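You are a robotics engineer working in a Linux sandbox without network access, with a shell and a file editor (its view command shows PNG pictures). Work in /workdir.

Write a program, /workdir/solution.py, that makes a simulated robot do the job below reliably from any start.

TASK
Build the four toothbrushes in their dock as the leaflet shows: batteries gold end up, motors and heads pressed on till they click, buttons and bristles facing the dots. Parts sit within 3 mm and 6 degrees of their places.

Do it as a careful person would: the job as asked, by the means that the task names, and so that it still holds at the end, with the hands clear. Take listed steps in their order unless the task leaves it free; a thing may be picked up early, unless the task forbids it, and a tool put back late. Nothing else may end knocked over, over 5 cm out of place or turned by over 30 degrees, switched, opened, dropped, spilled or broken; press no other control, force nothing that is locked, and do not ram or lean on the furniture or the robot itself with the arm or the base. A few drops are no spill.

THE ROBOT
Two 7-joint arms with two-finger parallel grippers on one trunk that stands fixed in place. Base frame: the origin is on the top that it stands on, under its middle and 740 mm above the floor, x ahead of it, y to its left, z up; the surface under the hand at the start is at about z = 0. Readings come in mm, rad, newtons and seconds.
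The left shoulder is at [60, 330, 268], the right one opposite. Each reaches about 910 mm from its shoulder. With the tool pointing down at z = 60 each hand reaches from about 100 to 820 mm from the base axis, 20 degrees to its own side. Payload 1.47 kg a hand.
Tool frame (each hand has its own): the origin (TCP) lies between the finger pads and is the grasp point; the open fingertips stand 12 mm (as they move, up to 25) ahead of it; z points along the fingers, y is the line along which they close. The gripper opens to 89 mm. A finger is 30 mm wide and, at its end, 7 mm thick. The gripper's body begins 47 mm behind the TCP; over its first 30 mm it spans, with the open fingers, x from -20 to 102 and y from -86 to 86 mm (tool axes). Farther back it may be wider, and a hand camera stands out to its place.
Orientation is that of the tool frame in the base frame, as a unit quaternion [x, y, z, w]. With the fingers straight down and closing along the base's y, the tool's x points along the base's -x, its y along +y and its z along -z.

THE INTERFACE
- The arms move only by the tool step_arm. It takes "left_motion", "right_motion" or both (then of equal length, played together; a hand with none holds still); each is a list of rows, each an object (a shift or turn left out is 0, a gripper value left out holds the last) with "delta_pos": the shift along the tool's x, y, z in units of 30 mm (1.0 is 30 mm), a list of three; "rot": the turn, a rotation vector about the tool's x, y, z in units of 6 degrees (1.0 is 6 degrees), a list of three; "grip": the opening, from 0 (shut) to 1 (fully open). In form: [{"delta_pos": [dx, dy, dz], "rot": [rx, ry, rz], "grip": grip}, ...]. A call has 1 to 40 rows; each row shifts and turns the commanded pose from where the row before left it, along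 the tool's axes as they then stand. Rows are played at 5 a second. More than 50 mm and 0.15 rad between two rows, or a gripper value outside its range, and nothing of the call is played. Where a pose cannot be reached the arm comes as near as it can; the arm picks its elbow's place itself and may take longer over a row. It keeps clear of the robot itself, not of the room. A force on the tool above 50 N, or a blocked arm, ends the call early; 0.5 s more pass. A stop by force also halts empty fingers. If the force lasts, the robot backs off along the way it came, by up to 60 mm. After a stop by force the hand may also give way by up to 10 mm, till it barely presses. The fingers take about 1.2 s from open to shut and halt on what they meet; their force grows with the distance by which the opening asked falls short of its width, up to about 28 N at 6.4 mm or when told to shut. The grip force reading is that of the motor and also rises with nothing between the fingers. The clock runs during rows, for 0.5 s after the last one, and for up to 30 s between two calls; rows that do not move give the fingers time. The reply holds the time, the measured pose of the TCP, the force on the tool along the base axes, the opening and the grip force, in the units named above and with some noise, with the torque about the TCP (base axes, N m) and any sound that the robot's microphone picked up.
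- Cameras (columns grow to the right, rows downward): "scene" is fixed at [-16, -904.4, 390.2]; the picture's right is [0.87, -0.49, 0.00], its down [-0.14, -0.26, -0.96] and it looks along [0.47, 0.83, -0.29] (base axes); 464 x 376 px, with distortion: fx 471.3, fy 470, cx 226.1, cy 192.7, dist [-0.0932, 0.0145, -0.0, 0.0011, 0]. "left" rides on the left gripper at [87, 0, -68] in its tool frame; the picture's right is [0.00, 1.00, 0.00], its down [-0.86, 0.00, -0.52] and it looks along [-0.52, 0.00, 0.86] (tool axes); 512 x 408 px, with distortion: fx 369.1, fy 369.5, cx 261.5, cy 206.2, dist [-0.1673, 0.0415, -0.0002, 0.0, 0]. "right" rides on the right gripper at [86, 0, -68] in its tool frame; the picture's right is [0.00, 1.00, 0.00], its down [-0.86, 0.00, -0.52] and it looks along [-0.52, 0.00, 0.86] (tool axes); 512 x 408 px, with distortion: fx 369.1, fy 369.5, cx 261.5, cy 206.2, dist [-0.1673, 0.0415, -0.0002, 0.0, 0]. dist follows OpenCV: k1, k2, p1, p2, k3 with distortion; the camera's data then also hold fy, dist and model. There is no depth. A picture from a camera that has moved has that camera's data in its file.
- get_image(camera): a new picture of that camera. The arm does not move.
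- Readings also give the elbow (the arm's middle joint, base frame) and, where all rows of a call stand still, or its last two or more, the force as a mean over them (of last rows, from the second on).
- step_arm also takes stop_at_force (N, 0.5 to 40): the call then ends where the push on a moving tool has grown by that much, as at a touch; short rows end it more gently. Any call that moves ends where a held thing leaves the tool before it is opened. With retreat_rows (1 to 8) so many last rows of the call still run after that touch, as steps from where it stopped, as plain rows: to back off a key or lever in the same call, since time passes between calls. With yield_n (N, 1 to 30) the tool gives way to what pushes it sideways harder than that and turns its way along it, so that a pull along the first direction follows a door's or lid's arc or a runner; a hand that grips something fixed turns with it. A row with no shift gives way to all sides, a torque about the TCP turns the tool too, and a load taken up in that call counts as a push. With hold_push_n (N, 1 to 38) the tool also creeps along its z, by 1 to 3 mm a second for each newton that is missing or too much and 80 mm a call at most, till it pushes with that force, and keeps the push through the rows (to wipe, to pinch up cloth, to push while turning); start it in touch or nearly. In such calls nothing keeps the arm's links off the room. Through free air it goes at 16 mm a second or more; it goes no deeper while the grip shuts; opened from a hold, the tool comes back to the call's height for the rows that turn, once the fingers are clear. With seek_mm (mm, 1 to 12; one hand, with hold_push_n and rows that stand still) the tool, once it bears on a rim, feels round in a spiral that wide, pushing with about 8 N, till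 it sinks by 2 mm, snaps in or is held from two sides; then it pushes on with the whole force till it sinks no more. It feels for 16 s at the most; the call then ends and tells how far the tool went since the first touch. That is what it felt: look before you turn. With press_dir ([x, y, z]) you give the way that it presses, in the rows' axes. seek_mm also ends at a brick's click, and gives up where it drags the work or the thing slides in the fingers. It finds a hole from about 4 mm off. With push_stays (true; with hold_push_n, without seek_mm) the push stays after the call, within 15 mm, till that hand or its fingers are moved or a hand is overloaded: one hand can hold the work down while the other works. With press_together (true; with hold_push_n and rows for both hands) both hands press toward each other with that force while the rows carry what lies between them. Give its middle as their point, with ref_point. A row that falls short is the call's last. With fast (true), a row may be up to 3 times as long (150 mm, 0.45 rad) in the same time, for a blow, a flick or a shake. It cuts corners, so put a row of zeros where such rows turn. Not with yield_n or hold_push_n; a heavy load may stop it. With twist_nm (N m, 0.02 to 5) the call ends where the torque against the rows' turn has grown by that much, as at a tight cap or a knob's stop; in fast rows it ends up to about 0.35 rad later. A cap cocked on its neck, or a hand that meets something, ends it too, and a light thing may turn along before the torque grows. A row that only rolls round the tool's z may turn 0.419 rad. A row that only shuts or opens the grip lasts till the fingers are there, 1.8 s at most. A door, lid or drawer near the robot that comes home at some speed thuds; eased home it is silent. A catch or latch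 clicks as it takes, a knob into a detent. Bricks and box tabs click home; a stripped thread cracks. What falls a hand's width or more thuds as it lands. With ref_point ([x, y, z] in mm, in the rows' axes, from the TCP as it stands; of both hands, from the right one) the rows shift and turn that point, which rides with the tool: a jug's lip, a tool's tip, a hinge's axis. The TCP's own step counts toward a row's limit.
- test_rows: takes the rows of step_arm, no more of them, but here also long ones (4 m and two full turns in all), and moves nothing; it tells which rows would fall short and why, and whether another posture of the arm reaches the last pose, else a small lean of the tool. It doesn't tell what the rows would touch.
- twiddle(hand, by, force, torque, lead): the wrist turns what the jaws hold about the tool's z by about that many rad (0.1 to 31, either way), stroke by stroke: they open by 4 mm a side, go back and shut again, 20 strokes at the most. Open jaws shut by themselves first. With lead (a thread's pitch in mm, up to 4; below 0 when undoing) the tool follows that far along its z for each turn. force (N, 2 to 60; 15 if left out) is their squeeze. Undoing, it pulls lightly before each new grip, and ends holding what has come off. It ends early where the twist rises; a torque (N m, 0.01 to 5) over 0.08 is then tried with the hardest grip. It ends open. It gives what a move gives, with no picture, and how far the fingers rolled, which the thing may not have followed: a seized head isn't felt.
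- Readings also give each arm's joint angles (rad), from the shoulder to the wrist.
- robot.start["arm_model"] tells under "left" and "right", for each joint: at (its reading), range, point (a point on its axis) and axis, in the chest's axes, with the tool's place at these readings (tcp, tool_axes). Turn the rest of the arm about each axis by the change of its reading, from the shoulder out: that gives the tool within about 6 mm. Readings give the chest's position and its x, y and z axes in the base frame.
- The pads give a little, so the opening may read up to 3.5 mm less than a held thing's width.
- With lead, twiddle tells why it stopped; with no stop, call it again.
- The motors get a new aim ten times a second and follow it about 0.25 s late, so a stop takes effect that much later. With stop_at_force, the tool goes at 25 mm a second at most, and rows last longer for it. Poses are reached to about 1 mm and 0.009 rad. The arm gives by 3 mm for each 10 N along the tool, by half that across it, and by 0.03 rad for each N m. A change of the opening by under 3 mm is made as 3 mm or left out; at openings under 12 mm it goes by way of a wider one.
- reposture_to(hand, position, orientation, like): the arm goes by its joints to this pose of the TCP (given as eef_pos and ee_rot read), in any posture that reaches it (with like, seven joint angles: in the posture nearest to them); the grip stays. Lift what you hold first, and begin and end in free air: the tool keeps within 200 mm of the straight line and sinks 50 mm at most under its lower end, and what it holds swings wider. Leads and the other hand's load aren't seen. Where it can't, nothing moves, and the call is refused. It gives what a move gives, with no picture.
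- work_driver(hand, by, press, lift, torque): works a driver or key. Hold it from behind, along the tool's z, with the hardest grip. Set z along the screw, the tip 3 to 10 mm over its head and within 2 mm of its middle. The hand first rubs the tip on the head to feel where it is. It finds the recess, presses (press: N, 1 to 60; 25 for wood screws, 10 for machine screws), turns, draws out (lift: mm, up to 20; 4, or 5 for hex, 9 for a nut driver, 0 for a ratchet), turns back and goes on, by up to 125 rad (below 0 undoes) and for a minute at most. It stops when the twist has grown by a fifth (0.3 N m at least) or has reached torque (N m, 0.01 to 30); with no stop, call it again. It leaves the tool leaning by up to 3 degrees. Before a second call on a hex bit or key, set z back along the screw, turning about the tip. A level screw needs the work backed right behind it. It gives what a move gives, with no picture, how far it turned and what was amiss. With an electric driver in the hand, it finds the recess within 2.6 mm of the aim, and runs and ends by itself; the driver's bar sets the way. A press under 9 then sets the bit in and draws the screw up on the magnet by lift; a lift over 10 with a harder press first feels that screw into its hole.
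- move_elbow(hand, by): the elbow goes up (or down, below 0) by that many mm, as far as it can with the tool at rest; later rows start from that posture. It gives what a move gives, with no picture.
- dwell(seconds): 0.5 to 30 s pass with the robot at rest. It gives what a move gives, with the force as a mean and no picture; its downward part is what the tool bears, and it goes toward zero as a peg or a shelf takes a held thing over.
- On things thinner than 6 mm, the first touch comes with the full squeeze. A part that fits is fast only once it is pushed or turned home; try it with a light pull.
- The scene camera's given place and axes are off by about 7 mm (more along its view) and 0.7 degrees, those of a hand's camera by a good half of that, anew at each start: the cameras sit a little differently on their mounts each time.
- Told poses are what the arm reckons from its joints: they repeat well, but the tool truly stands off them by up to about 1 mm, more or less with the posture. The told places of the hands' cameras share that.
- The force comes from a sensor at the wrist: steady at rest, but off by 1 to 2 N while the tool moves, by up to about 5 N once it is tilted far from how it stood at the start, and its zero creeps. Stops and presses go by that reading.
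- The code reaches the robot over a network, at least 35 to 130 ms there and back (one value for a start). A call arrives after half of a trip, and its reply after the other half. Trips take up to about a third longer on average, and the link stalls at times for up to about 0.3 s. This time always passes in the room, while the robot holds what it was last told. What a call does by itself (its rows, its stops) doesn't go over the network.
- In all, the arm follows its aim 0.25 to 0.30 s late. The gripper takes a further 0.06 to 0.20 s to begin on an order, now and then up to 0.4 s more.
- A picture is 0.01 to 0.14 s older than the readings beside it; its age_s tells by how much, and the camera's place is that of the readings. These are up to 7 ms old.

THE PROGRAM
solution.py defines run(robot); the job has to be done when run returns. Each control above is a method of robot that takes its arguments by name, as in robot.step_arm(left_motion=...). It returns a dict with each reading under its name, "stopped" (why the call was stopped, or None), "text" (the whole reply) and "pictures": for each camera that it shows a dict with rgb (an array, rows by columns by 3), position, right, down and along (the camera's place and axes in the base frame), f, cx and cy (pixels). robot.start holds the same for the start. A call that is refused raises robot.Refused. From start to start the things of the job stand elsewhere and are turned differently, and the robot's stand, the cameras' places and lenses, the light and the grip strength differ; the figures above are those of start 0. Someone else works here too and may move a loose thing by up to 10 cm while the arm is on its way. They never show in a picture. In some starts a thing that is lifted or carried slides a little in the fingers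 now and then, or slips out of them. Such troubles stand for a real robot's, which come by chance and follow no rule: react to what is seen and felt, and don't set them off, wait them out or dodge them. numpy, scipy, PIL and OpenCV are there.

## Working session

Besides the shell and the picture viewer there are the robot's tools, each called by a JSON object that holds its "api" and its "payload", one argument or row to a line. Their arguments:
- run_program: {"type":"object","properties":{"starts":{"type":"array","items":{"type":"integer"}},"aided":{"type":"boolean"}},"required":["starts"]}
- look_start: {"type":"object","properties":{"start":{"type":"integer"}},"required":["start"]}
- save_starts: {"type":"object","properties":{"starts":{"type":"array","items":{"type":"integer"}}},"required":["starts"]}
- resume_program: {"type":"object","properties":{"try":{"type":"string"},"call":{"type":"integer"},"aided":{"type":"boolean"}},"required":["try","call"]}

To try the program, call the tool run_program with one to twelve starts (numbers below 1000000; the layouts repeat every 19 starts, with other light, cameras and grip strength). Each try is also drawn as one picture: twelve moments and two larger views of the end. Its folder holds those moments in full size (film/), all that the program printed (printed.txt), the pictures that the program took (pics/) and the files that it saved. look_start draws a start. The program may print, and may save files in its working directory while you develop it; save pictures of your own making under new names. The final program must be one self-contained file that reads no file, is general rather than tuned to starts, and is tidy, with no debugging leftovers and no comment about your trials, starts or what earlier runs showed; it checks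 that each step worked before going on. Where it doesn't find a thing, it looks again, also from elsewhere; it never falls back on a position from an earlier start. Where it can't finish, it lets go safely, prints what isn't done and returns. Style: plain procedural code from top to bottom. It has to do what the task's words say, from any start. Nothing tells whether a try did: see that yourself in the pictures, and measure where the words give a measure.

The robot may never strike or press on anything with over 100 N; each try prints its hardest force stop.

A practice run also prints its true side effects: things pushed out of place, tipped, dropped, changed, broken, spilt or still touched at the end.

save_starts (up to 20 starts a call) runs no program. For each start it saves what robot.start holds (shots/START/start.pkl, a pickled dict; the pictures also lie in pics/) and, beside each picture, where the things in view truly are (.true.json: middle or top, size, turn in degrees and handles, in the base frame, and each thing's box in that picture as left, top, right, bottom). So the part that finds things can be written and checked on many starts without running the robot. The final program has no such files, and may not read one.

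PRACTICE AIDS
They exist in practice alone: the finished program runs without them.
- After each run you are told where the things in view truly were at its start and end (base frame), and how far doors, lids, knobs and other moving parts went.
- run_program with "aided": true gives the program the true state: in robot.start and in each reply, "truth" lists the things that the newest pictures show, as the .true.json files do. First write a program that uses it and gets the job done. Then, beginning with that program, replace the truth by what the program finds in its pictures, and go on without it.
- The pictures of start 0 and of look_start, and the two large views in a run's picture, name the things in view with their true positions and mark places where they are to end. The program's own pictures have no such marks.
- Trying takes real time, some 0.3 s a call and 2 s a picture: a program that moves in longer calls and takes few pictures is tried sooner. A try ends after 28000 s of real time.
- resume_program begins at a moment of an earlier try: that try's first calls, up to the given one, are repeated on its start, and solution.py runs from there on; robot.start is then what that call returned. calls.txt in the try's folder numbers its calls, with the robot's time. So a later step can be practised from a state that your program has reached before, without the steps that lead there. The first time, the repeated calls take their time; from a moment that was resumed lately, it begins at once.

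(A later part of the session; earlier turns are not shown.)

```bash
cd /workdir; cat src/10_head.py src/20_pictures.py
```

```text
"""Builds four toothbrushes in their dock, in the order of the leaflet.

Lengths are in mm and angles in degrees, in the base frame unless a name says otherwise.
A pose is a point p and a rotation matrix R. A part's p is the middle of its lower end,
its z axis runs to its upper end, and its x axis points to the button or the bristles.
"""
import itertools
from collections import namedtuple

import cv2
import numpy as np
from scipy.optimize import least_squares, linear_sum_assignment
from scipy.spatial.distance import cdist
from scipy.spatial.transform import Rotation

# ---------------------------------------------------------------- the things

COLOURS = ('blue', 'pink', 'orange', 'teal')
RING_FOR = {'blue': 'yellow', 'pink': 'green', 'orange': 'purple', 'teal': 'red'}

# A part is a row of cylinders. 'ends' tells which of their end faces show, 'shift' moves one off the axis,
# and 'box' makes it a box with these half widths.
Band = namedtuple('Band', 'low high radius paint ends shift box', defaults=(None, (False, True), (0, 0), None))
BOTH, LOWER, NEITHER = (True, True), (True, False), (False, False)
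SHAPES = {
    'handle': [Band(0, 78, 12.5, 'own', BOTH)],
    'battery': [Band(0, 34.5, 7, 'black', LOWER), Band(34.5, 48.5, 7, 'gold')],
    'motor': [Band(0, 36.3, 12.4, 'own', LOWER), Band(36.3, 44.4, 12.4, 'white'), Band(46, 55, 5.5), Band(55, 74, 1.7)],
    'ring': [Band(0, 9, 10.3, 'own', BOTH)],
    'head': [Band(0, 10, 6.5, 'own', LOWER), Band(10, 17.5, 6.5, 'white', NEITHER), Band(17.5, 48, 4.7, 'white', NEITHER),
             Band(47, 74.5, 4.5, shift=(-0.3, 0), box=(2, 5.3)), Band(54, 73.5, 5.5, 'own', shift=(6.7, 0), box=(4.1, 4.8))],
}
BORES = {'handle': [Band(78, 78, 8)], 'ring': [Band(9, 9, 6.2)], 'battery': [Band(50, 50, 2.6)]}
BODY = {'handle': 78, 'battery': 48.5, 'motor': 46, 'ring': 9, 'head': 76}  # the length that a part rests on
BUTTON = 24  # how far up the motor its button is

# How a part is gripped: its width, the stretch that the pads may bear on, and how far above its lower end
# the pads should best end and must end at least for it to go into its place; and where its button is.
Grip = namedtuple('Grip', 'width low high best least button', defaults=[None])
GRIPS = {'handle': Grip(25, 15, 78, 45, 14), 'battery': Grip(14, 10, 48, 28, 14), 'motor': Grip(25, 8, 46, 22, 5, BUTTON),
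         'ring': Grip(20.6, 0, 9, 1.5, -1), 'head': Grip(11.5, 48, 76, 34, 20)}
HOVER = 50  # how far above a grip the hand takes its last look

# Heights at a part's place: of its seat, of the rim that it must pass, of what the fingers would meet
# and of the top of all that stands there; and what shows of the thing that takes it.
Place = namedtuple('Place', 'seat rim shoulder top target')
PLACES = {
    'handle': Place(20, 48, 48, 48, [Band(48, 48, 13.3)]),
    'battery': Place(62, 98, 98, 98, [Band(60, 98, 12.5), Band(98, 98, 8)]),
    'motor': Place(98, 111, 98, 112, [Band(70, 98, 12.5, ends=NEITHER), Band(98, 110.5, 7)]),
    'ring': Place(144, 154, 144, 172, [Band(125, 144, 12.5), Band(144, 154, 5.5), Band(154, 172, 1.7)]),
    'head': Place(154, 172, 153, 172, [Band(135, 144, 12.5, ends=NEITHER), Band(144, 153, 10.3), Band(154, 172, 1.7)]),
}

# The dock's frame lies on its top, amid the holes; the dots are toward its -x.
HOLES = np.array([[0, 90., 0], [0, 30, 0], [0, -30, 0], [0, -90, 0]])
DOTS = HOLES - [34, 0, 0]
BOARD_TOP, DOCK_TOP = 12, 48
LEAFLET_WIDTH, LEAFLET_HEIGHT, LEAFLET_LEAN = 420, 265, 0.466
CLUTTER = 92  # no loose part stands taller
# The battery cups, ring pegs and head pegs, in the frame of the board's top.
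FIXTURES = [Band(0, height, radius, shift=(x, side * y)) for y in (190, 252, 314, 376)
            for x, side, radius, height in ((-45, 1, 12.7, 12), (-85, -1, 5, 9), (0, -1, 2, 16))]
# The robot's own body: the flanges of the two posts that the arms stand on, the foot between them,
# and balls (x, y, z, radius) for the room round the posts that the robot keeps its hands out of.
FLANGES = [Band(0, 14, 62.5, shift=(60, y)) for y in (-330, 330)]
FOOT = [Band(0, 110, 55), Band(0, 110, 40, shift=(45, 0))]
POSTS = [[60, y, z, 48] if z < 100 else [66, y, z, 62] for y in (-330, 330) for z in range(0, 280, 15)]
POSTS += [[72 + 48 * np.cos(angle), y + 48 * np.sin(angle), z, 20]
          for y in (-330, 330) for z in (45, 60, 75, 90) for angle in np.radians(range(0, 360, 15))]

# The ranges of hue, saturation and value of each paint in white light.
PAINTS = {
    'blue': ((211, 225), (.45, 1), (.2, 9)),
    'teal': ((163, 190), (.42, 1), (.2, 9)),
    'green': ((88, 135), (.32, 1), (.2, 9)),
    'purple': ((257, 285), (.32, 1), (.22, 9)),
    'pink': ((-32, -3), (.24, .42), (.38, 9)),
    'red': ((-5, 8), (.52, 1), (.26, 9)),
    'orange': ((16, 24), (.60, 1), (.28, 9)),
    'yellow': ((45, 58), (.50, 1), (.5, 9)),
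    'gold': ((36, 44), (.48, 1), (.3, 9)),
    'wood': ((27, 38), (.24, .5), (.45, 9)),
    'black': ((-180, 180), (0, 1), (0, .18)),
    'white': ((-180, 180), (0, .12), (.78, 9)),
}

FAINT, CLEAR = 0.13, 0.25  # scores of a part that may be there, and of one that is

S = {}  # what is known: the robot, its last readings, the cameras' corrections and the things
RANDOM = np.random.default_rng(0)
SIDE, OTHER = {'left': 1, 'right': -1}, {'left': 'right', 'right': 'left'}
UP = np.array([0., 0, 1])
DOWN = np.diag([-1., 1, -1])
EYE = np.array([87., 0, -68])  # a hand's camera in its tool's frame


class Trouble(Exception):
    """A step did not work out."""


# ---------------------------------------------------------------- geometry

def unit(v):
    return v / np.maximum(np.linalg.norm(v, axis=-1, keepdims=True), 1e-9)


def turn(axis, radians):
    """Rotation matrices about one axis, for one angle or many."""
    k = np.cross(np.eye(3), unit(np.array(axis, float)))
    radians = np.asarray(radians, float)[..., None, None]
    return np.eye(3) + np.sin(radians) * k + (1 - np.cos(radians)) * (k @ k)


def about_y(degrees):
    return turn([0, 1, 0], np.radians(degrees))


def about_z(degrees):
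    return turn(UP, np.radians(degrees))


def heading(v):
    return np.degrees(np.arctan2(v[..., 1], v[..., 0]))


def wrap(degrees):
    return (degrees + 180) % 360 - 180


def circle(n):
    return about_z(np.arange(n) * 360 / n)[:, :, 0]


def grid(*ranges):
    return np.stack(np.meshgrid(*ranges, indexing='ij'), -1).astype(float)


def ground(X):
    """Height of what lies under these points: table, board or dock."""
    on_board = (np.abs((X - S['board'][0]) @ S['board'][1])[..., :2] < [157, 422]).all(-1)
    on_dock = (np.abs((X - S['dock'][0]) @ S['dock'][1] + [8, 0, 0])[..., :2] < [42, 125]).all(-1)
    return np.where(on_dock, DOCK_TOP, on_board * BOARD_TOP)


def off_post(p):
    """The level way to this point from the nearer of the two posts that the arms stand on."""
    return (p - [60, np.copysign(330, p[1]), 0]) * [1, 1, 0]


def middle(part):
    return part['p'] + part['R'][:, 2] * BODY[part['kind']] / 2


def tilt_of(part):
    return np.degrees(np.arccos(np.clip(part['R'][2, 2], -1, 1)))


def name(part):
    return f"{part['colour']} {part['kind']}"


def others(part=None):
    """The parts whose places are known, but for this one."""
    return [other for other in S['parts'] if other['state'] in ('loose', 'docked') and other is not part]


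def in_front(part):
    """The known parts that may hide this one: all others but those of its own brush in the dock."""
    return [other for other in others(part) if part['state'] == 'loose' or other['state'] == 'loose' or other['hole'] != part['hole']]


def climb(score, x, spread, rounds, brood=20):
    """Improves each row of x by random steps that shrink; gives the rows and their scores."""
    rows = np.arange(len(x))
    for k in range(rounds):
        steps = RANDOM.normal(size=(len(x), brood, x.shape[1])) * (np.arange(brood) > 0)[:, None]
        trial = x[:, None] + steps * spread[:, None] * 0.75 ** k
        scores = score(trial.reshape(-1, x.shape[1])).reshape(len(x), brood)
        x = trial[rows, scores.argmax(1)]
    return x, scores.max(1)


# ---------------------------------------------------------------- pictures

def fingertip(opening):
    """How far the fingertips stand ahead of the TCP."""
    return 55 * np.sqrt(1 - ((opening - 17.9) / 110) ** 2) - 30


def make_view(picture, hand, tool, opening):
    view = {'hand': hand, 'tool': tool, 'opening': opening, 'paints': {}, 'dist': np.array(picture['dist'], float),
            'lens': (picture['f'], picture['fy'], picture['cx'], picture['cy']),
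            'told_p': np.array(picture['position'], float),
            'told_R': Rotation.from_matrix(np.stack([picture[k] for k in ('right', 'down', 'along')], 1)).as_matrix(),
            'rgb': cv2.GaussianBlur(picture['rgb'].astype(np.float32) / 255, (0, 0), 0.6)}
    view['lab'] = cv2.cvtColor(view['rgb'], cv2.COLOR_RGB2Lab)
    return mount(view, S['mount'][hand])


def mount(view, correction):
    """Puts the camera where it truly sits: a shift (mm) and a turn (0.01 rad) in its own axes."""
    view['p'] = view['told_p'] + view['told_R'] @ correction[:3]
    view['R'] = view['told_R'] @ Rotation.from_rotvec(correction[3:] / 100).as_matrix()
    return view


def project(view, X):
    P = (X - view['p']) @ view['R']
    depth = np.maximum(P[..., 2], 1e-3)
    x, y = np.clip(P[..., 0] / depth, -1.5, 1.5), np.clip(P[..., 1] / depth, -1.5, 1.5)
    k1, k2, p1, p2 = view['dist'][:4]
    fx, fy, cx, cy = view['lens']
    r2 = x * x + y * y
    gain = 1 + r2 * (k1 + k2 * r2)
    return np.stack([fx * (x * gain + 2 * p1 * x * y + p2 * (r2 + 2 * x * x)) + cx,
                     fy * (y * gain + p1 * (r2 + 2 * y * y) + 2 * p2 * x * y) + cy], -1)


def on_level(view, pixels, z):
    """Where the rays through these pixels meet a level plane."""
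    fx, fy, cx, cy = view['lens']
    lens = np.array([[fx, 0, cx], [0, fy, cy], [0, 0, 1]])
    xy = cv2.undistortPointsIter(pixels[:, None], lens, view['dist'], None, None, (cv2.TERM_CRITERIA_COUNT, 20, 0))
    rays = np.c_[xy[:, 0], np.ones(len(xy))] @ view['R'].T
    return view['p'] + rays * ((z - view['p'][2]) / rays[:, 2:])


def sample(image, pixels):
    """The image at these pixels, zero outside it."""
    flat = pixels.reshape(-1, pixels.shape[-2], 2).astype(np.float32)
    return cv2.remap(image, flat, None, cv2.INTER_LINEAR).reshape(pixels.shape[:-1] + image.shape[2:])


def unlike(view, paint):
    """How far each pixel's colour is from that paint: 0 within its ranges, about 0.5 for quite another colour."""
    if paint not in view['paints']:
        hue, saturation, value = cv2.split(cv2.cvtColor(view['rgb'] / S['white'][view['hand']], cv2.COLOR_RGB2HSV))
        hues, saturations, values = PAINTS[paint]
        angle = np.radians(np.maximum(np.abs(wrap(hue - sum(hues) / 2)) - (hues[1] - hues[0]) / 2, 0))
        along, across = saturation * np.cos(angle), saturation * np.sin(angle)
        view['paints'][paint] = np.sqrt((along - np.clip(along, *saturations)) ** 2 + (1.5 * across) ** 2
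                                        + (value - np.clip(value, *values)) ** 2).astype(np.float32)
    return view['paints'][paint]


def paint_map(view, paint):
    """How much each pixel looks like that paint, from 0 to 1."""
    return np.clip(1 - unlike(view, paint) / {'black': 0.6, 'wood': 0.12}.get(paint, 0.2), 0, 1)


def blank(image, view, X, rim):
    """Blanks the convex outline of these points, and a rim of so many pixels."""
    if ((X - view['p']) @ view['R'][:, 2]).min() > 5:
        hull = cv2.convexHull(project(view, X).round().astype(np.int32))
        cv2.fillConvexPoly(image, hull, 0)
        if rim:
            cv2.polylines(image, [hull], True, 0, 2 * rim)


def band_points(part, band):
    ends = np.array([[[*band.shift, band.low]], [[*band.shift, band.high]]])
    return (ends + band.radius * circle(16)).reshape(-1, 3) @ part['R'].T + part['p']


def open_to_view(view, known=(), fingers=True):
    """1 where a picture shows neither the fingers nor one of the known parts, else 0."""
    image = np.ones(view['rgb'].shape[:2], np.float32)
    p, R = view['tool']
    half, tip = view['opening'] / 2, fingertip(view['opening'])
    for side in (-1, 1) if fingers else ():
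        for box in (((-15, 15), (half, half + 7), (tip, tip - 42)), ((-9, 9), (half, half + 13), (tip - 10, tip - 42)),
                    ((-15, 15), (half, half + 20), (tip - 38, -50))):
            blank(image, view, (grid(*box).reshape(-1, 3) * [1, side, 1]) @ R.T + p, 4)
    for part in known:
        for band in SHAPES[part['kind']]:
            blank(image, view, band_points(part, band), 1)
    return image


def from_above(views, images, masks, X):
    """Mean of the views' images at a grid of points; places that few views show count for less."""
    total, count = 0, 0.5
    for view, image, mask in zip(views, images, masks):
        pixels = project(view, X)
        total, count = total + sample(image * mask, pixels), count + sample(mask, pixels)
    return total / count


def find_edges(view, X, across, reach):
    """The strongest edge near each point, sought along 'across': its pixel, the search direction, its strength."""
    pixels = project(view, X)
    normal = unit(project(view, X + 0.1 * across) - pixels)
    steps = np.arange(-reach - 1.5, reach + 1.51, 0.5)
    line = pixels[:, None] + steps[:, None] * normal[:, None]
    profile = sum(sample(view['lab'], line + k * (normal[:, None, ::-1] * [1, -1])) for k in (-1, 0, 1)) / 3
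    slope = np.linalg.norm(profile[:, 4:] - profile[:, :-4], axis=2)
    before, here, after, steps = slope[:, :-2], slope[:, 1:-1], slope[:, 2:], steps[3:-3]
    peak = (here >= before) & (here >= after)
    best = (np.arange(len(X)), np.argmax(peak * here * np.exp(-0.7 * (steps / reach) ** 2), 1))
    bend = np.maximum(2 * here[best] - before[best] - after[best], 1e-6)
    offset = steps[best[1]] + 0.25 * np.clip((after[best] - before[best]) / bend, -1, 1)
    height, width = view['lab'].shape[:2]
    inside = ((line > 1) & (line < [width - 2, height - 2])).all((1, 2))
    return pixels + offset[:, None] * normal, normal, here[best] * peak.any(1) * inside


# ---------------------------------------------------------------- the dock and the cameras

def match_dock(view, centre, span, yaws, heights, mm):
    """Best match of the dock's top in one picture: its score and the dock's pose."""
    template = np.zeros((104, 270), np.float32)
    template[10:94, 10:260] = 1
    for hole in HOLES:
        cv2.circle(template, (int(hole[1]) + 135, 60), 13, 0, -1)
        cv2.circle(template, (int(hole[1]) + 135, 26), 8, 0.6, -1)
    template = cv2.resize(template, None, fx=1 / mm, fy=1 / mm, interpolation=cv2.INTER_AREA)
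    plan = grid(np.arange(-60 - span, 44 + span, mm), np.arange(-135 - span, 135 + span, mm), [0])[:, :, 0]
    plan[..., :2] += (mm - 1) / 2
    light = np.ascontiguousarray(view['lab'][..., 0])
    best = (-1, None)
    for R, dz in itertools.product(about_z(yaws), heights):
        pixels = project(view, plan @ R.T + centre + dz * UP).astype(np.float32)
        flat = cv2.remap(light, pixels, None, cv2.INTER_LINEAR, borderMode=cv2.BORDER_REPLICATE)
        _, score, _, (column, row) = cv2.minMaxLoc(cv2.matchTemplate(flat, template, cv2.TM_CCOEFF_NORMED))
        if score > best[0]:
            best = (score, (centre + R @ [row * mm - span, column * mm - span, dz], R))
    return best


def dock_marks(view, dock, mask):
    """The holes and dots that a picture shows whole: their places on the dock and their pixels."""
    ring = circle(32)
    design = np.c_[ring[:, :2], np.ones(len(ring))]
    marks, pixels = [], []
    for mark, nominal in [(hole, 13.3) for hole in HOLES] + [(dot, 8.0) for dot in DOTS]:
        centre, radius = dock[0] + dock[1] @ mark, nominal
        for reach in (6, 3, 2):
            edge, _, strength = find_edges(view, centre + radius * ring, ring, reach)
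            radial = ((on_level(view, edge, centre[2]) - centre) * ring).sum(1) - radius
            usable = weight = (strength > 4) * (sample(mask, edge) > 0.9) * 1.0
            for scale in (2, 1, 0.5, 0.3):
                x = np.linalg.lstsq(design * weight[:, None], radial * weight, rcond=None)[0]
                weight = usable / np.sqrt(1 + ((radial - design @ x) / scale) ** 4)
            centre, radius = centre + [x[0], x[1], 0], radius + x[2]
        if (weight > 0.7).mean() > 0.8 and abs(radius - nominal) < 1.5:
            marks.append(mark)
            pixels.append(project(view, centre))
    return np.array(marks), np.array(pixels)


def calibrate(hand, views):
    """Finds how this hand's camera sits on its mount, and the dock's pose, from pictures of the dock; tells if it could."""
    centre, R = S['dock']
    seen = []
    for view in views:
        score, dock = match_dock(view, centre, 36, heading(R[:, 0]) + np.arange(-3, 4, 3), range(-16, 17, 4), 1)
        marks, pixels = dock_marks(view, dock, open_to_view(view))
        if score > 0.6 and len(marks) >= 3:
            seen.append((view, marks, pixels))
    if len(seen) < 4:
        return False

    def misfit(x):
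        errors = [project(mount(view, x[:6]), marks @ about_z(x[9]).T + x[6:9]) - pixels for view, marks, pixels in seen]
        return np.concatenate([e.ravel() for e in errors] + [0.01 * x[:6]])

    x = least_squares(misfit, np.r_[np.zeros(6), centre, heading(R[:, 0])], loss='soft_l1', f_scale=0.5).x
    S['mount'][hand] = x[:6]
    S['dock'] = (np.array([x[6], x[7], DOCK_TOP]), about_z(x[9]))
    for view in views:
        mount(view, x[:6])
    return True


def balance(hand, views):
    """Takes the camera's exposure and colour cast from the grey mat."""
    mat = grid(np.linspace(-140, 140, 20), np.linspace(-400, 400, 40), [0]).reshape(-1, 3)
    mat = mat @ S['board'][1].T + S['board'][0]
    mat = mat[ground(mat) == BOARD_TOP]
    greys = [sample(view['rgb'], project(view, mat))[sample(open_to_view(view), project(view, mat)) > 0.99]
             for view in views]
    S['white'][hand] = (np.median(np.concatenate(greys), 0) / [0.51, 0.525, 0.55]).astype(np.float32)


def read_dots(views):
    """The colour of the dot beside each hole."""
    dots = (DOTS[:, None] + 4 * circle(8)) @ S['dock'][1].T + S['dock'][0]
    masks = [open_to_view(view) for view in views]
    votes = [from_above(views, [paint_map(view, colour) for view in views], masks, dots).mean(1) for colour in COLOURS]
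    return [COLOURS[i] for i in linear_sum_assignment(-np.array(votes).T)[1]]
```

```bash
cd /workdir; cat src/30_find.py
```

```text
# ---------------------------------------------------------------- finding things

def cylinder_outline(band, foot, R, eye, share):
    axis = R[:, None, :, 2]
    along = ((eye - foot) * axis).sum(2, keepdims=True)
    near = eye - foot - along * axis + 1e-6
    graze = np.arccos(np.minimum(band.radius / np.linalg.norm(near, axis=2, keepdims=True), 0.95))
    near = unit(near)
    beside = np.cross(axis, near)
    for side in (-1, 1):
        radial = np.cos(graze) * near + side * np.sin(graze) * beside
        yield foot + band.radius * radial + (band.low + share * (band.high - band.low)) * axis, axis * (band.high - band.low), radial
    for side, height, shows in zip((-1, 1), (band.low, band.high), band.ends):
        facing = side * (along - height) > 0
        angle = np.where(facing & shows, np.pi + (2 * share - 1) * (np.pi - graze), (2 * share - 1) * graze)
        radial = np.cos(angle) * near + np.sin(angle) * beside
        yield (foot + band.radius * radial + height * axis, np.cross(axis, radial) * np.pi * band.radius,
               np.where(facing & (not shows), -radial, radial) + side * axis)


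def box_outline(band, foot, R, eye, share):
    axes, half = R.transpose(2, 0, 1)[:, :, None], (*band.box, (band.high - band.low) / 2)
    centre = foot + axes[2] * (band.low + band.high) / 2
    for i, j, k in ((0, 1, 2), (1, 2, 0), (2, 0, 1)):
        for one, two in itertools.product((-axes[j], axes[j]), (-axes[k], axes[k])):
            edge = centre + half[j] * one + half[k] * two
            on_outline = ((eye - edge) * one).sum(2, keepdims=True) * ((eye - edge) * two).sum(2, keepdims=True) < 0
            yield edge + (1.6 * share[::2] - 0.7) * half[i] * axes[i], 3 * half[i] * axes[i] * on_outline, one + two


def outline(band, p, R, eye, count=6):
    """Points round a band as seen from the eye, for many poses: places, outward directions, lengths in view."""
    foot, share = (p + R[:, :, :2] @ band.shift)[:, None], (np.arange(count)[:, None] + 0.5) / count
    pieces = [np.broadcast_arrays(*piece) for piece in (box_outline if band.box else cylinder_outline)(band, foot, R, eye, share)]
    points, tangents, outward = (np.concatenate(column, 1) for column in zip(*pieces))
    normal = np.cross(tangents, unit(points - eye))
    sign = np.sign((normal * outward).sum(2, keepdims=True))
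    return points, unit(normal) * sign, np.linalg.norm(normal, axis=2)


def likeness(kind, colour, p, R, views, masks, soft=2.0):
    """How well the part's paints lie inside its outline and not outside, for many poses; 1 is perfect."""
    total, count = np.zeros(len(p)), np.full(len(p), 0.5)
    for view, mask in zip(views, masks):
        rows = np.flatnonzero(sample(view['lab'], project(view, p + R[:, :, 2] * BODY[kind] / 2)[:, None]).any((1, 2)))
        gain, seen, whole = 0, 0, 0
        for band in SHAPES[kind] if len(rows) else ():
            if band.paint:
                image = unlike(view, colour if band.paint == 'own' else band.paint)
                points, normal, length = outline(band, p[rows], R[rows], view['p'], 5)
                inner = project(view, points - normal * min(soft, 0.35 * band.radius, 2 if kind == 'ring' else soft))
                outer = project(view, points + normal * soft)
                length = length * (0.4 if band.paint == 'white' else 1)
                weight = length * sample(mask, inner)
                inside, outside = sample(image, inner), 0.4 + (sample(image, outer) - 0.4) * sample(mask, outer)
                gain += (weight * (outside - inside) / (outside + 2 * inside + 0.08)).sum(1)
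                seen, whole = seen + weight.sum(1), whole + length.sum(1)
        if len(rows):
            total[rows] += gain / whole
            count[rows] += seen / whole
    return total / count


def resting(kind, x):
    """Poses of a part at rest, from rows of: x and y of its middle, heading, tilt, roll and the ground's height."""
    R = about_z(x[:, 2]) @ about_y(x[:, 3]) @ about_z(x[:, 4])
    centre = x[:, :3] * [1, 1, 0]
    rise = np.abs(R[:, 2, 2])
    centre[:, 2] = x[:, 5] + rise * BODY[kind] / 2 + np.sqrt(1 - rise ** 2) * SHAPES[kind][0].radius
    return centre - R[:, :, 2] * BODY[kind] / 2, R


def plan_grid(centre, half_size, z, mm):
    return grid(np.arange(-half_size[0], half_size[0], mm) + centre[0],
                np.arange(-half_size[1], half_size[1], mm) + centre[1], [z])[:, :, 0]


def may_hold_part(X):
    """False for points inside the robot, the leaflet or the towel."""
    ok = np.ones(X.shape[:-1], bool)
    for band in FLANGES + FOOT:
        ok &= np.linalg.norm(X[..., :2] - band.shift, axis=-1) > band.radius
    local = (X - S['leaflet'][0]) @ S['leaflet'][1]
    ok &= (local[..., 0] < LEAFLET_LEAN * local[..., 2]) | (np.abs(local[..., 1]) > LEAFLET_WIDTH / 2)
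    for outline_xy in S['cloths']:
        cover = np.zeros((400, 800), np.float32)
        cv2.fillPoly(cover, [(outline_xy[:, ::-1] / 2.5 + [400, 50]).astype(np.int32)], 1)
        ok &= sample(cover, X[..., 1::-1] / 2.5 + [400, 50]) < 0.5
    return ok


def search(part, views, centre, half_size):
    """The likeliest pose of a part in a region of the table, where no other known part is, and its score."""
    kind, colour = part['kind'], part['colour']
    masks = [open_to_view(view, others(part)) for view in views]
    for view, mask in zip(views, masks):
        for dot in DOTS:
            blank(mask, view, (dot + 9 * circle(12)) @ S['dock'][1].T + S['dock'][0], 1)
    band = SHAPES[kind][-1 if kind == 'head' else 0]
    height = (band.low + band.high) / 2
    plan = plan_grid(centre, half_size, 0, 3)
    plan[..., 2] = ground(plan)

    def grounds_near(X):
        return ground(X[:, None] + (3 if kind == 'ring' else 8) * circle(4))

    def layer(band, z):
        images = [paint_map(view, colour if band.paint == 'own' else band.paint) for view in views]
        paint = from_above(views, images, masks, plan + z * UP)
        return cv2.GaussianBlur(paint, (0, 0), band.radius / 5) - cv2.GaussianBlur(paint, (0, 0), band.radius / 1.5)

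    standing = layer(band, height) + (layer(SHAPES[kind][1], 44) if kind == 'battery' else 0)
    ways = [(standing, [0], 20), (layer(band, band.radius), [90], 14), (layer(band, 0.7 * (height + band.radius)), [30, 55], 5)]
    if kind in ('battery', 'motor'):
        ways.append((layer(band, BODY[kind] - height), [180], 8))
    starts = []
    for paint, tilts, count in ways:
        peaks = np.argwhere((paint == cv2.dilate(paint, np.ones((5, 5)))) & (paint > 0.03) & may_hold_part(plan))
        peaks = plan[tuple(peaks[np.argsort(-paint[tuple(peaks.T)])[:count]].T)]
        for tilt in tilts:
            yaws = range(0, 360, 20) if 0 < tilt < 180 or kind == 'head' else [0]
            for yaw, roll in itertools.product(yaws, (0, 90, 180, 270) if kind == 'head' and tilt else [0]):
                offset = about_z(yaw) @ about_y(tilt) @ about_z(roll) @ [*band.shift, height - BODY[kind] / 2]
                for spot, levels in zip(peaks - offset, grounds_near(peaks - offset)):
                    starts += [[*spot[:2], yaw, tilt, roll, level] for level in set(levels)]
    if not starts:
        return {'score': 0}

    def score(x, soft):
        p, R = resting(kind, x)
        centres = p + R[:, :, 2] * BODY[kind] / 2
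        possible = may_hold_part(centres[:, None])[:, 0] & (grounds_near(centres) == x[:, 5:]).any(1)
        for decoy in S['decoys']:
            possible &= np.linalg.norm(centres - decoy, axis=1) > 20
        at_step = np.ptp(ground(centres[:, None] + 0.5 * max(BODY[kind], 24) * circle(8)), axis=1) > 0
        doubt = np.where(x[:, 3] % 90 == 0, 0, np.where(at_step, 0.05, 0.25))
        doubt += (kind == 'head') * 0.2 * (x[:, 3] != 0)
        return likeness(kind, colour, p, R, views, masks, soft) * (1 - doubt) * possible

    x = np.array(starts)
    scores = score(x, 4)
    way = np.where(x[:, 3] % 90 == 0, x[:, 3], 45)
    x = np.concatenate([x[way == w][np.argsort(-scores[way == w])[:6]] for w in np.unique(way)])
    for soft, step, keep in ((3.5, 1, 6), (2, 0.5, 3), (2, 0.2, 1)):
        spread = step * np.array([[5, 5, 12 * (kind == 'head' or tilt % 180 != 0), 10 * (tilt % 90 != 0), 0, 0]
                                  for tilt in x[:, 3]])
        x, scores = climb(lambda rows: score(rows, soft), x, spread, 5)
        x = x[np.argsort(-scores)[:keep]]
        slides = np.c_[about_z(x[:, 2])[:, :2, 0], np.zeros((len(x), 4))] * BODY[kind] * step
        trials = x[:, None] + slides[:, None] * np.repeat(np.linspace(-0.4, 0.4, 17), 2)[:, None]
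        trials[:, ::2, 5] = np.where(x[:, 5:] == 0, BOARD_TOP, 0)
        scores = score(trials.reshape(-1, 6), soft).reshape(len(x), -1)
        x, scores = trials[np.arange(len(x)), scores.argmax(1)], scores.max(1)
    p, R = resting(kind, x)
    return {'p': p[0], 'R': R[0], 'score': scores[0]}


def fit_edges(bands, p, R, views, masks, axes, give, reaches=(6, 3, 2)):
    """Moves a pose till the bands' outlines lie on the pictures' edges.

    'give' tells how far it may be off: mm along the columns of 'axes' and degrees about them, at the bands' middle.
    Gives the pose and the share of the outline that found its edge."""
    pivot = p + R[:, 2] * (bands[0].low + bands[-1].high) / 2
    give = np.array(give, float) * np.repeat([1, np.pi / 180], 3)
    x, agreed = np.zeros(6), 0

    def moved(x):
        spin = Rotation.from_rotvec(axes @ (x * give)[3:]).as_matrix()
        return pivot + spin @ (p - pivot) + axes @ (x * give)[:3], spin @ R

    for reach in reaches:
        p_now, R_now = moved(x)
        edges = []
        for view, mask in zip(views, masks):
            lines = [outline(band, p_now[None], R_now[None], view['p'], 16) for band in bands]
            points, normal, length = (np.concatenate([line[i][0] for line in lines]) for i in range(3))
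            pixels, across, strength = find_edges(view, points, normal, reach)
            shown = np.sqrt(np.minimum(length / 30, 2)) * (sample(mask, project(view, points)) > 0.9)
            edges.append((view, (points - p_now) @ R_now, pixels, across, shown, np.clip(strength / 8 - 0.3, 0, 1)))
        shown, clear = (np.concatenate([edge[i] for edge in edges]) for i in (4, 5))

        def errors(x):
            p_try, R_try = moved(x)
            return np.concatenate([((project(view, local @ R_try.T + p_try) - pixels) * across).sum(1)
                                   for view, local, pixels, across, _, _ in edges])

        for scale in reach * np.array([1, 0.5, 0.3, 0.25]):
            error = errors(x)
            slope = np.stack([errors(x + 0.01 * step) - error for step in np.eye(6)], 1) / 0.01
            weight = shown * clear / (1 + (error / scale) ** 2) / 1.5
            x += np.linalg.lstsq(np.r_[slope * weight[:, None], np.eye(6)], -np.r_[error * weight, x], rcond=None)[0]
        agreed = (shown ** 2 * clear * (np.abs(errors(x)) < 1)).sum() / max((shown ** 2).sum(), 1e-6)
    return *moved(x), agreed


def find_leaflet(views):
    """The middle of the leaflet's foot and the way it leans, from where it hides the wooden table."""
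    masks = [open_to_view(view) for view in views]
    woods = [paint_map(view, 'wood') for view in views]
    half = LEAFLET_WIDTH / 2
    foot = grid([0], np.linspace(-half + 8, half - 8, 30), [0]).reshape(-1, 3)
    sides = np.array([[LEAFLET_LEAN * z, side * half, z] for side in (-1, 1) for z in range(4, 60, 6)])
    outward = np.r_[np.tile([-1, 0, 0], (len(foot), 1)), np.sign(sides) * [0, 1, 0]]

    def score(x, soft):
        frames = about_z(x[:, 2]).transpose(0, 2, 1)
        outer, inner = ((np.r_[foot, sides] + k * soft * outward) @ frames + x[:, None] * [1, 1, 0] for k in (1, -1))
        return (from_above(views, woods, masks, outer) - from_above(views, woods, masks, inner)).mean(1)

    centre, R = S['board']
    x = grid(np.arange(165, 260, 6), np.arange(-120, 121, 12), np.arange(-12, 13, 3)).reshape(-1, 3)
    x = np.c_[((x * [1, 1, 0]) @ R.T + centre)[:, :2], x[:, 2] + heading(R[:, 0])]
    x = x[np.argsort(-score(x, 8))[:6]]
    x, scores = climb(lambda rows: score(rows, 3), x, np.tile([4, 10, 1.5], (len(x), 1)), 10, 40)
    best = x[scores.argmax()]
    return best * [1, 1, 0], about_z(best[2])


def find_cloths(views):
    """Outlines of the patches of a part's colour that are too large for a part."""
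    X = plan_grid(S['board'][0], (420, 660), 15, 3)
    masks = [open_to_view(view) for view in views]
    cloths = []
    for colour in COLOURS:
        patch = (from_above(views, [paint_map(view, colour) for view in views], masks, X) > 0.35).astype(np.uint8)
        patch = cv2.morphologyEx(patch, cv2.MORPH_CLOSE, np.ones((2, 2)))
        patch = cv2.morphologyEx(patch, cv2.MORPH_OPEN, cv2.getStructuringElement(cv2.MORPH_ELLIPSE, (19, 19)))
        for contour in cv2.findContours(patch, cv2.RETR_EXTERNAL, cv2.CHAIN_APPROX_SIMPLE)[0]:
            cloths.append(X[contour[:, 0, 1], contour[:, 0, 0], :2])
    return cloths


def find_parts(views, parts):
    """Finds these parts anywhere on the table, the clearest first, so that no two share a place."""
    for part in parts:
        part['state'] = 'lost'
    region = (S['board'][0], (400, 620))
    guesses = [search(part, views, *region) for part in parts]
    while max(guess['score'] for guess in guesses) > FAINT:
        best = int(np.argmax([guess['score'] for guess in guesses]))
        parts[best].update(guesses[best], state='loose')
        guesses[best] = {'score': 0}
        for i, guess in enumerate(guesses):
            if guess['score'] and np.linalg.norm(middle({**parts[i], **guess}) - middle(parts[best])) < 60:
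                guesses[i] = search(parts[i], views, *region)


def refine(part, views, give=2):
    """Fits a loose part's pose to the edges in these pictures."""
    masks = [open_to_view(view, in_front(part)) for view in views]
    if abs(part['R'][2, 2]) > 0.9999:
        gives = (give, give, 0.2, 0, 0, 2 * give ** 2 * (part['kind'] == 'head'))
    else:
        gives = (give, give, 0.7 * give, *[(4 if part['kind'] == 'ring' else 1.5) * give] * 3)
    part['p'], part['R'], _ = fit_edges(SHAPES[part['kind']], part['p'], part['R'], views, masks, np.eye(3), gives)


def shows(part, views, fingers=True):
    """How well these pictures show the part in its pose."""
    masks = [open_to_view(view, others(part), fingers) for view in views]
    return likeness(part['kind'], part['colour'], part['p'][None], part['R'][None], views, masks)[0]


def turn_over(part):
    part['p'], part['R'] = part['p'] + part['R'][:, 2] * BODY[part['kind']], part['R'] @ np.diag([1, -1, -1])


def bore_shows(handle, views):
    """How clearly a bore shows in the handle's upper end: above 0 if it does, 0 if that end is hidden."""
    ends = handle['p'] + np.arange(76.5, 80, 0.5)[:, None, None] * handle['R'][:, 2]
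    across = circle(16) @ handle['R'].T
    total, count = 0, 0.02
    for view in views:
        facing = unit(view['p'] - ends[0, 0]) @ handle['R'][:, 2]
        inner, outer = (project(view, ends + radius * across) for radius in (6, 9))
        if facing > 0.25 and sample(open_to_view(view, in_front(handle)), outer).min() > 0.9:
            steps = np.log((sample(view['lab'][..., 0], outer) + 3) / (sample(view['lab'][..., 0], inner) + 3))
            total, count = total + facing ** 2 * (np.median(np.abs(steps), 1).min() - 0.07), count + facing ** 2
    return total / count


def on_edges(bands, p, R, view, mask):
    """How much of the bands' outline lies on edges of the picture that run the same way, for many poses."""
    dy, dx = np.gradient(cv2.GaussianBlur(view['lab'], (0, 0), 1.3), axis=(0, 1))
    slopes = np.stack([(dx * dx).sum(2), 2 * (dx * dy).sum(2), (dy * dy).sum(2)], 2)
    slopes /= cv2.GaussianBlur(slopes[..., 0] + slopes[..., 2], (0, 0), 3.3)[..., None] + 0.6
    lines = [outline(band, p, R, view['p'], 7) for band in bands]
    points, normal, length = (np.concatenate(column, 1) for column in zip(*lines))
    pixels = project(view, points)
    across = unit(project(view, points + 0.1 * normal) - pixels)
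    strength = np.sqrt(np.maximum((sample(slopes, pixels) * across[..., [0, 0, 1]] * across[..., [0, 1, 1]]).sum(2), 0))
    weight = np.minimum(length, 25) * sample(mask, pixels)
    return (weight * strength).sum(1) / (weight.sum(1) + 20)


def painted(part, p, R, view, lowest=0):
    """How much of the part's side shows its own colour toward the camera, from this far up; for many poses."""
    band = SHAPES[part['kind']][part['kind'] == 'battery']
    axis = R[:, None, :, 2]
    X = p[:, None] + axis * np.linspace(max(band.low, lowest), band.high, 14)[1:-1, None]
    facing = unit(np.cross(axis, np.cross(view['p'] - X, axis)))
    pixels = project(view, np.concatenate([X + band.radius * unit(facing + k * np.cross(axis, facing)) for k in (-0.5, 0, 0.5)], 1))
    return sample(paint_map(view, part['colour']), pixels).mean(1)


def fit_held(part, view):
    """Finds how the held part sits in the fingers, where it may have slid down and tipped since it was last seen."""
    (tool_p, tool_R), grasp = view['tool'], part['grasp']
    bands, mask = SHAPES[part['kind']] + BORES.get(part['kind'], []), open_to_view(view, fingers=False)

    def slid(x):
        tip = about_y(x[:, 3])
        return pads + tip @ (foot - pads) + x[:, :3], tip @ turned

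    def score(x):
        feet, frames = slid(x)
        p, R = tool_p + feet @ tool_R.T, tool_R @ frames
        size = np.linalg.norm(x * [1, 0, 1, 0.5], axis=1)
        along_sight = (unit(x[:, :3] * [1, 0, 1]) @ unit(EYE - pads)) ** 8 * (x[:, 3] * sag < 10)
        doubt = 0.006 * size + (0.08 + 0.3 * along_sight) * (size > 1.4) + np.where(x[:, 3] * sag > 0, 0.1, 0.2) * (x[:, 3] != 0)
        return (on_edges(bands, p, R, view, mask) + 0.5 * likeness(part['kind'], part['colour'], p, R, [view], [mask], 1)
                + 0.4 * painted(part, p, R, view) - doubt)

    foot, turned = grasp['in_hand']
    spine = foot + np.arange(BODY[part['kind']])[:, None] * turned[:, 2]
    pads = spine[np.linalg.norm(spine - (fingertip(grasp['width']) - 10) * UP, axis=1).argmin()]
    lever = np.cross(spine.mean(0) - pads, grasp['down'])[1]
    sag = np.sign(lever) * (abs(lever) > 4)  # the way in which its weight tips it
    downs = unit(np.linspace(grasp['down'], -tool_R[2], 13) * [1, 0, 1])
    upright = np.abs(downs @ turned[:, 2]).min() > 0.97
    slides = np.unique((np.arange(0, 20, 0.5)[:, None, None] * downs).round().reshape(-1, 3), axis=0)
    tips = [0] if upright else [tip for tip in range(-42, 43, 3) if abs(tip) < 22 or tip * sag > 0]
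    starts = np.array([[*slide, tip] for slide in slides for tip in tips])
    x = np.array([rows[score(rows).argmax()] for rows in starts + np.arange(-1.6, 1.7, 0.8)[:, None, None] * [0, 1, 0, 0]])
    x = (np.r_[x, np.zeros((1, 4))] * [1, 0, 1, 1] + np.arange(-2, 2.1, 0.25)[:, None, None] * [0, 1, 0, 0]).reshape(-1, 4)
    best = x[score(x).argmax()]
    if np.linalg.norm(best[[0, 2, 3]]) > 1.5:
        grasp['in_hand'] = tuple(one[0] for one in slid(best[None] * [1, 0.5, 1, 1]))
    foot, turned = grasp['in_hand']
    p, R, _ = fit_edges(bands, tool_p + tool_R @ foot, tool_R @ turned, [view], [mask], tool_R, (0.15, 0.4, 0.1, 0.05, 0.1, 0), (5, 3, 2))
    part.update(p=p, R=R)
    grasp.update(seen=((p - tool_p) @ tool_R, tool_R.T @ R), down=-tool_R[2])


def fit_dock(views):
    """Fits the dock's pose to its dots and open holes, and tells how well they agree with the pictures."""
    filled = {part['hole'] for part in others() if part['state'] == 'docked'}
    marks = [Band(0, 0, 8, shift=dot[:2]) for dot in DOTS]
    marks += [Band(0, 0, 13.3, shift=HOLES[hole, :2]) for hole in range(4) if hole not in filled]
    masks = [open_to_view(view, others() + [S['held']] * bool(S['held'])) for view in views]
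    p, R, agreed = fit_edges(marks, *S['dock'], views, masks, np.eye(3), (2, 2, 0, 0, 0, 1), (8, 4, 2))
    if agreed > 0.4:
        shift_dock(p, R)
    return agreed > 0.4


def shift_dock(p, R):
    spin = R @ S['dock'][1].T
    for part in others():
        if part['state'] == 'docked':
            part['p'], part['R'] = p + spin @ (part['p'] - S['dock'][0]), spin @ part['R']
    S['dock'] = (p, R)


def place_of(part, z):
    """The point at this height over the part's hole."""
    return (S['dock'][0] + S['dock'][1] @ HOLES[part['hole']]) * [1, 1, 0] + z * UP


def part_below(part):
    """The part that this one goes on or in, or None for a handle."""
    stack = [other for other in S['parts'] if other['hole'] == part['hole']]
    return dict(zip(SHAPES, [None] + stack))[part['kind']]


def fit_target(part, view):
    """Where the thing stands that the held part is to go on or in, and whether the picture shows it there."""
    guess = place_of(part, 0) if part['kind'] == 'handle' else part_below(part)['p'] * [1, 1, 0]
    mask = open_to_view(view, [part] + in_front(part))
    sight = unit(view['p'] - place_of(part, PLACES[part['kind']].rim))
    p, _, agreed = fit_edges(PLACES[part['kind']].target, guess, np.eye(3), [view], [mask], about_z(heading(sight)),
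                             (0.1 + sight[2] ** 2, 1.2, 0, 0, 0, 0))
    return (p, True) if agreed > 0.3 else (guess, False)


def fit_seated(part, view):
    """Fits a part to a picture of its place, and tells whether it sits there."""
    place = PLACES[part['kind']]
    p, R = place_of(part, place.seat), S['dock'][1] @ about_z(180)
    hidden = max(place.shoulder - place.seat, 0)
    bands = [band._replace(low=max(band.low, hidden), ends=(False, band.ends[1]))
             for band in SHAPES[part['kind']] if band.high > hidden]
    mask = open_to_view(view, in_front(part))
    found, _, agreed = fit_edges(bands, p, R, [view], [mask], np.eye(3), (0.6, 0.6, 3, 0, 0, 0), (8, 4, 2))
    part.update(p=found * [1, 1, 0] + place.seat * UP, R=R)
    paint = painted(part, p[None], R[None], view, hidden)[0]
    if part['kind'] == 'battery':  # its side mirrors the handle, so its top tells the colour better
        paint = sample(paint_map(view, 'gold'), project(view, found + BODY['battery'] * UP + 5 * circle(12))).mean()
    S['note']('seated', name(part), (found - p).round(1), round(agreed, 2), round(paint, 2))
    return found[2] < place.seat + 3.5 and paint > 0.15 and agreed > 0.3


def button_bearing(motor, view):
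    """The heading of a standing motor's button, or None if the picture does not show it."""
    body = [Band(5, 37, 12.5, ends=NEITHER), Band(37, 43, 12.5, ends=NEITHER), Band(56, 74, 1.7)]
    p, _, _ = fit_edges(body, motor['p'], np.eye(3), [view], [open_to_view(view, fingers=False)], np.eye(3), (1, 1, 0.3, 0, 0, 0))
    bearings = heading(view['p'] - p) + np.arange(-60, 60.1, 0.5)
    X = grid([14.2], np.linspace(-4.2, 4.2, 22), [BUTTON]).reshape(-1, 3) @ about_z(bearings).transpose(0, 2, 1) + p
    before_body = np.clip(12.3 - np.abs(np.cross(unit((X - view['p']) * [1, 1, 0]), X - p)[..., 2]), 0, 1)
    below, here, above = (sample(view['lab'], project(view, X + z * UP)) for z in (-10, 0, 10))
    contrast = np.minimum(np.linalg.norm(here - below, axis=2), np.linalg.norm(here - above, axis=2))
    score = (np.clip(contrast / 10 - 0.7, 0, 1) * before_body).sum(1) / (before_body.sum(1) + 3)
    if score.max() < 0.5:
        return None
    return np.average(bearings, weights=np.maximum(score - 0.6 * score.max(), 0))
```

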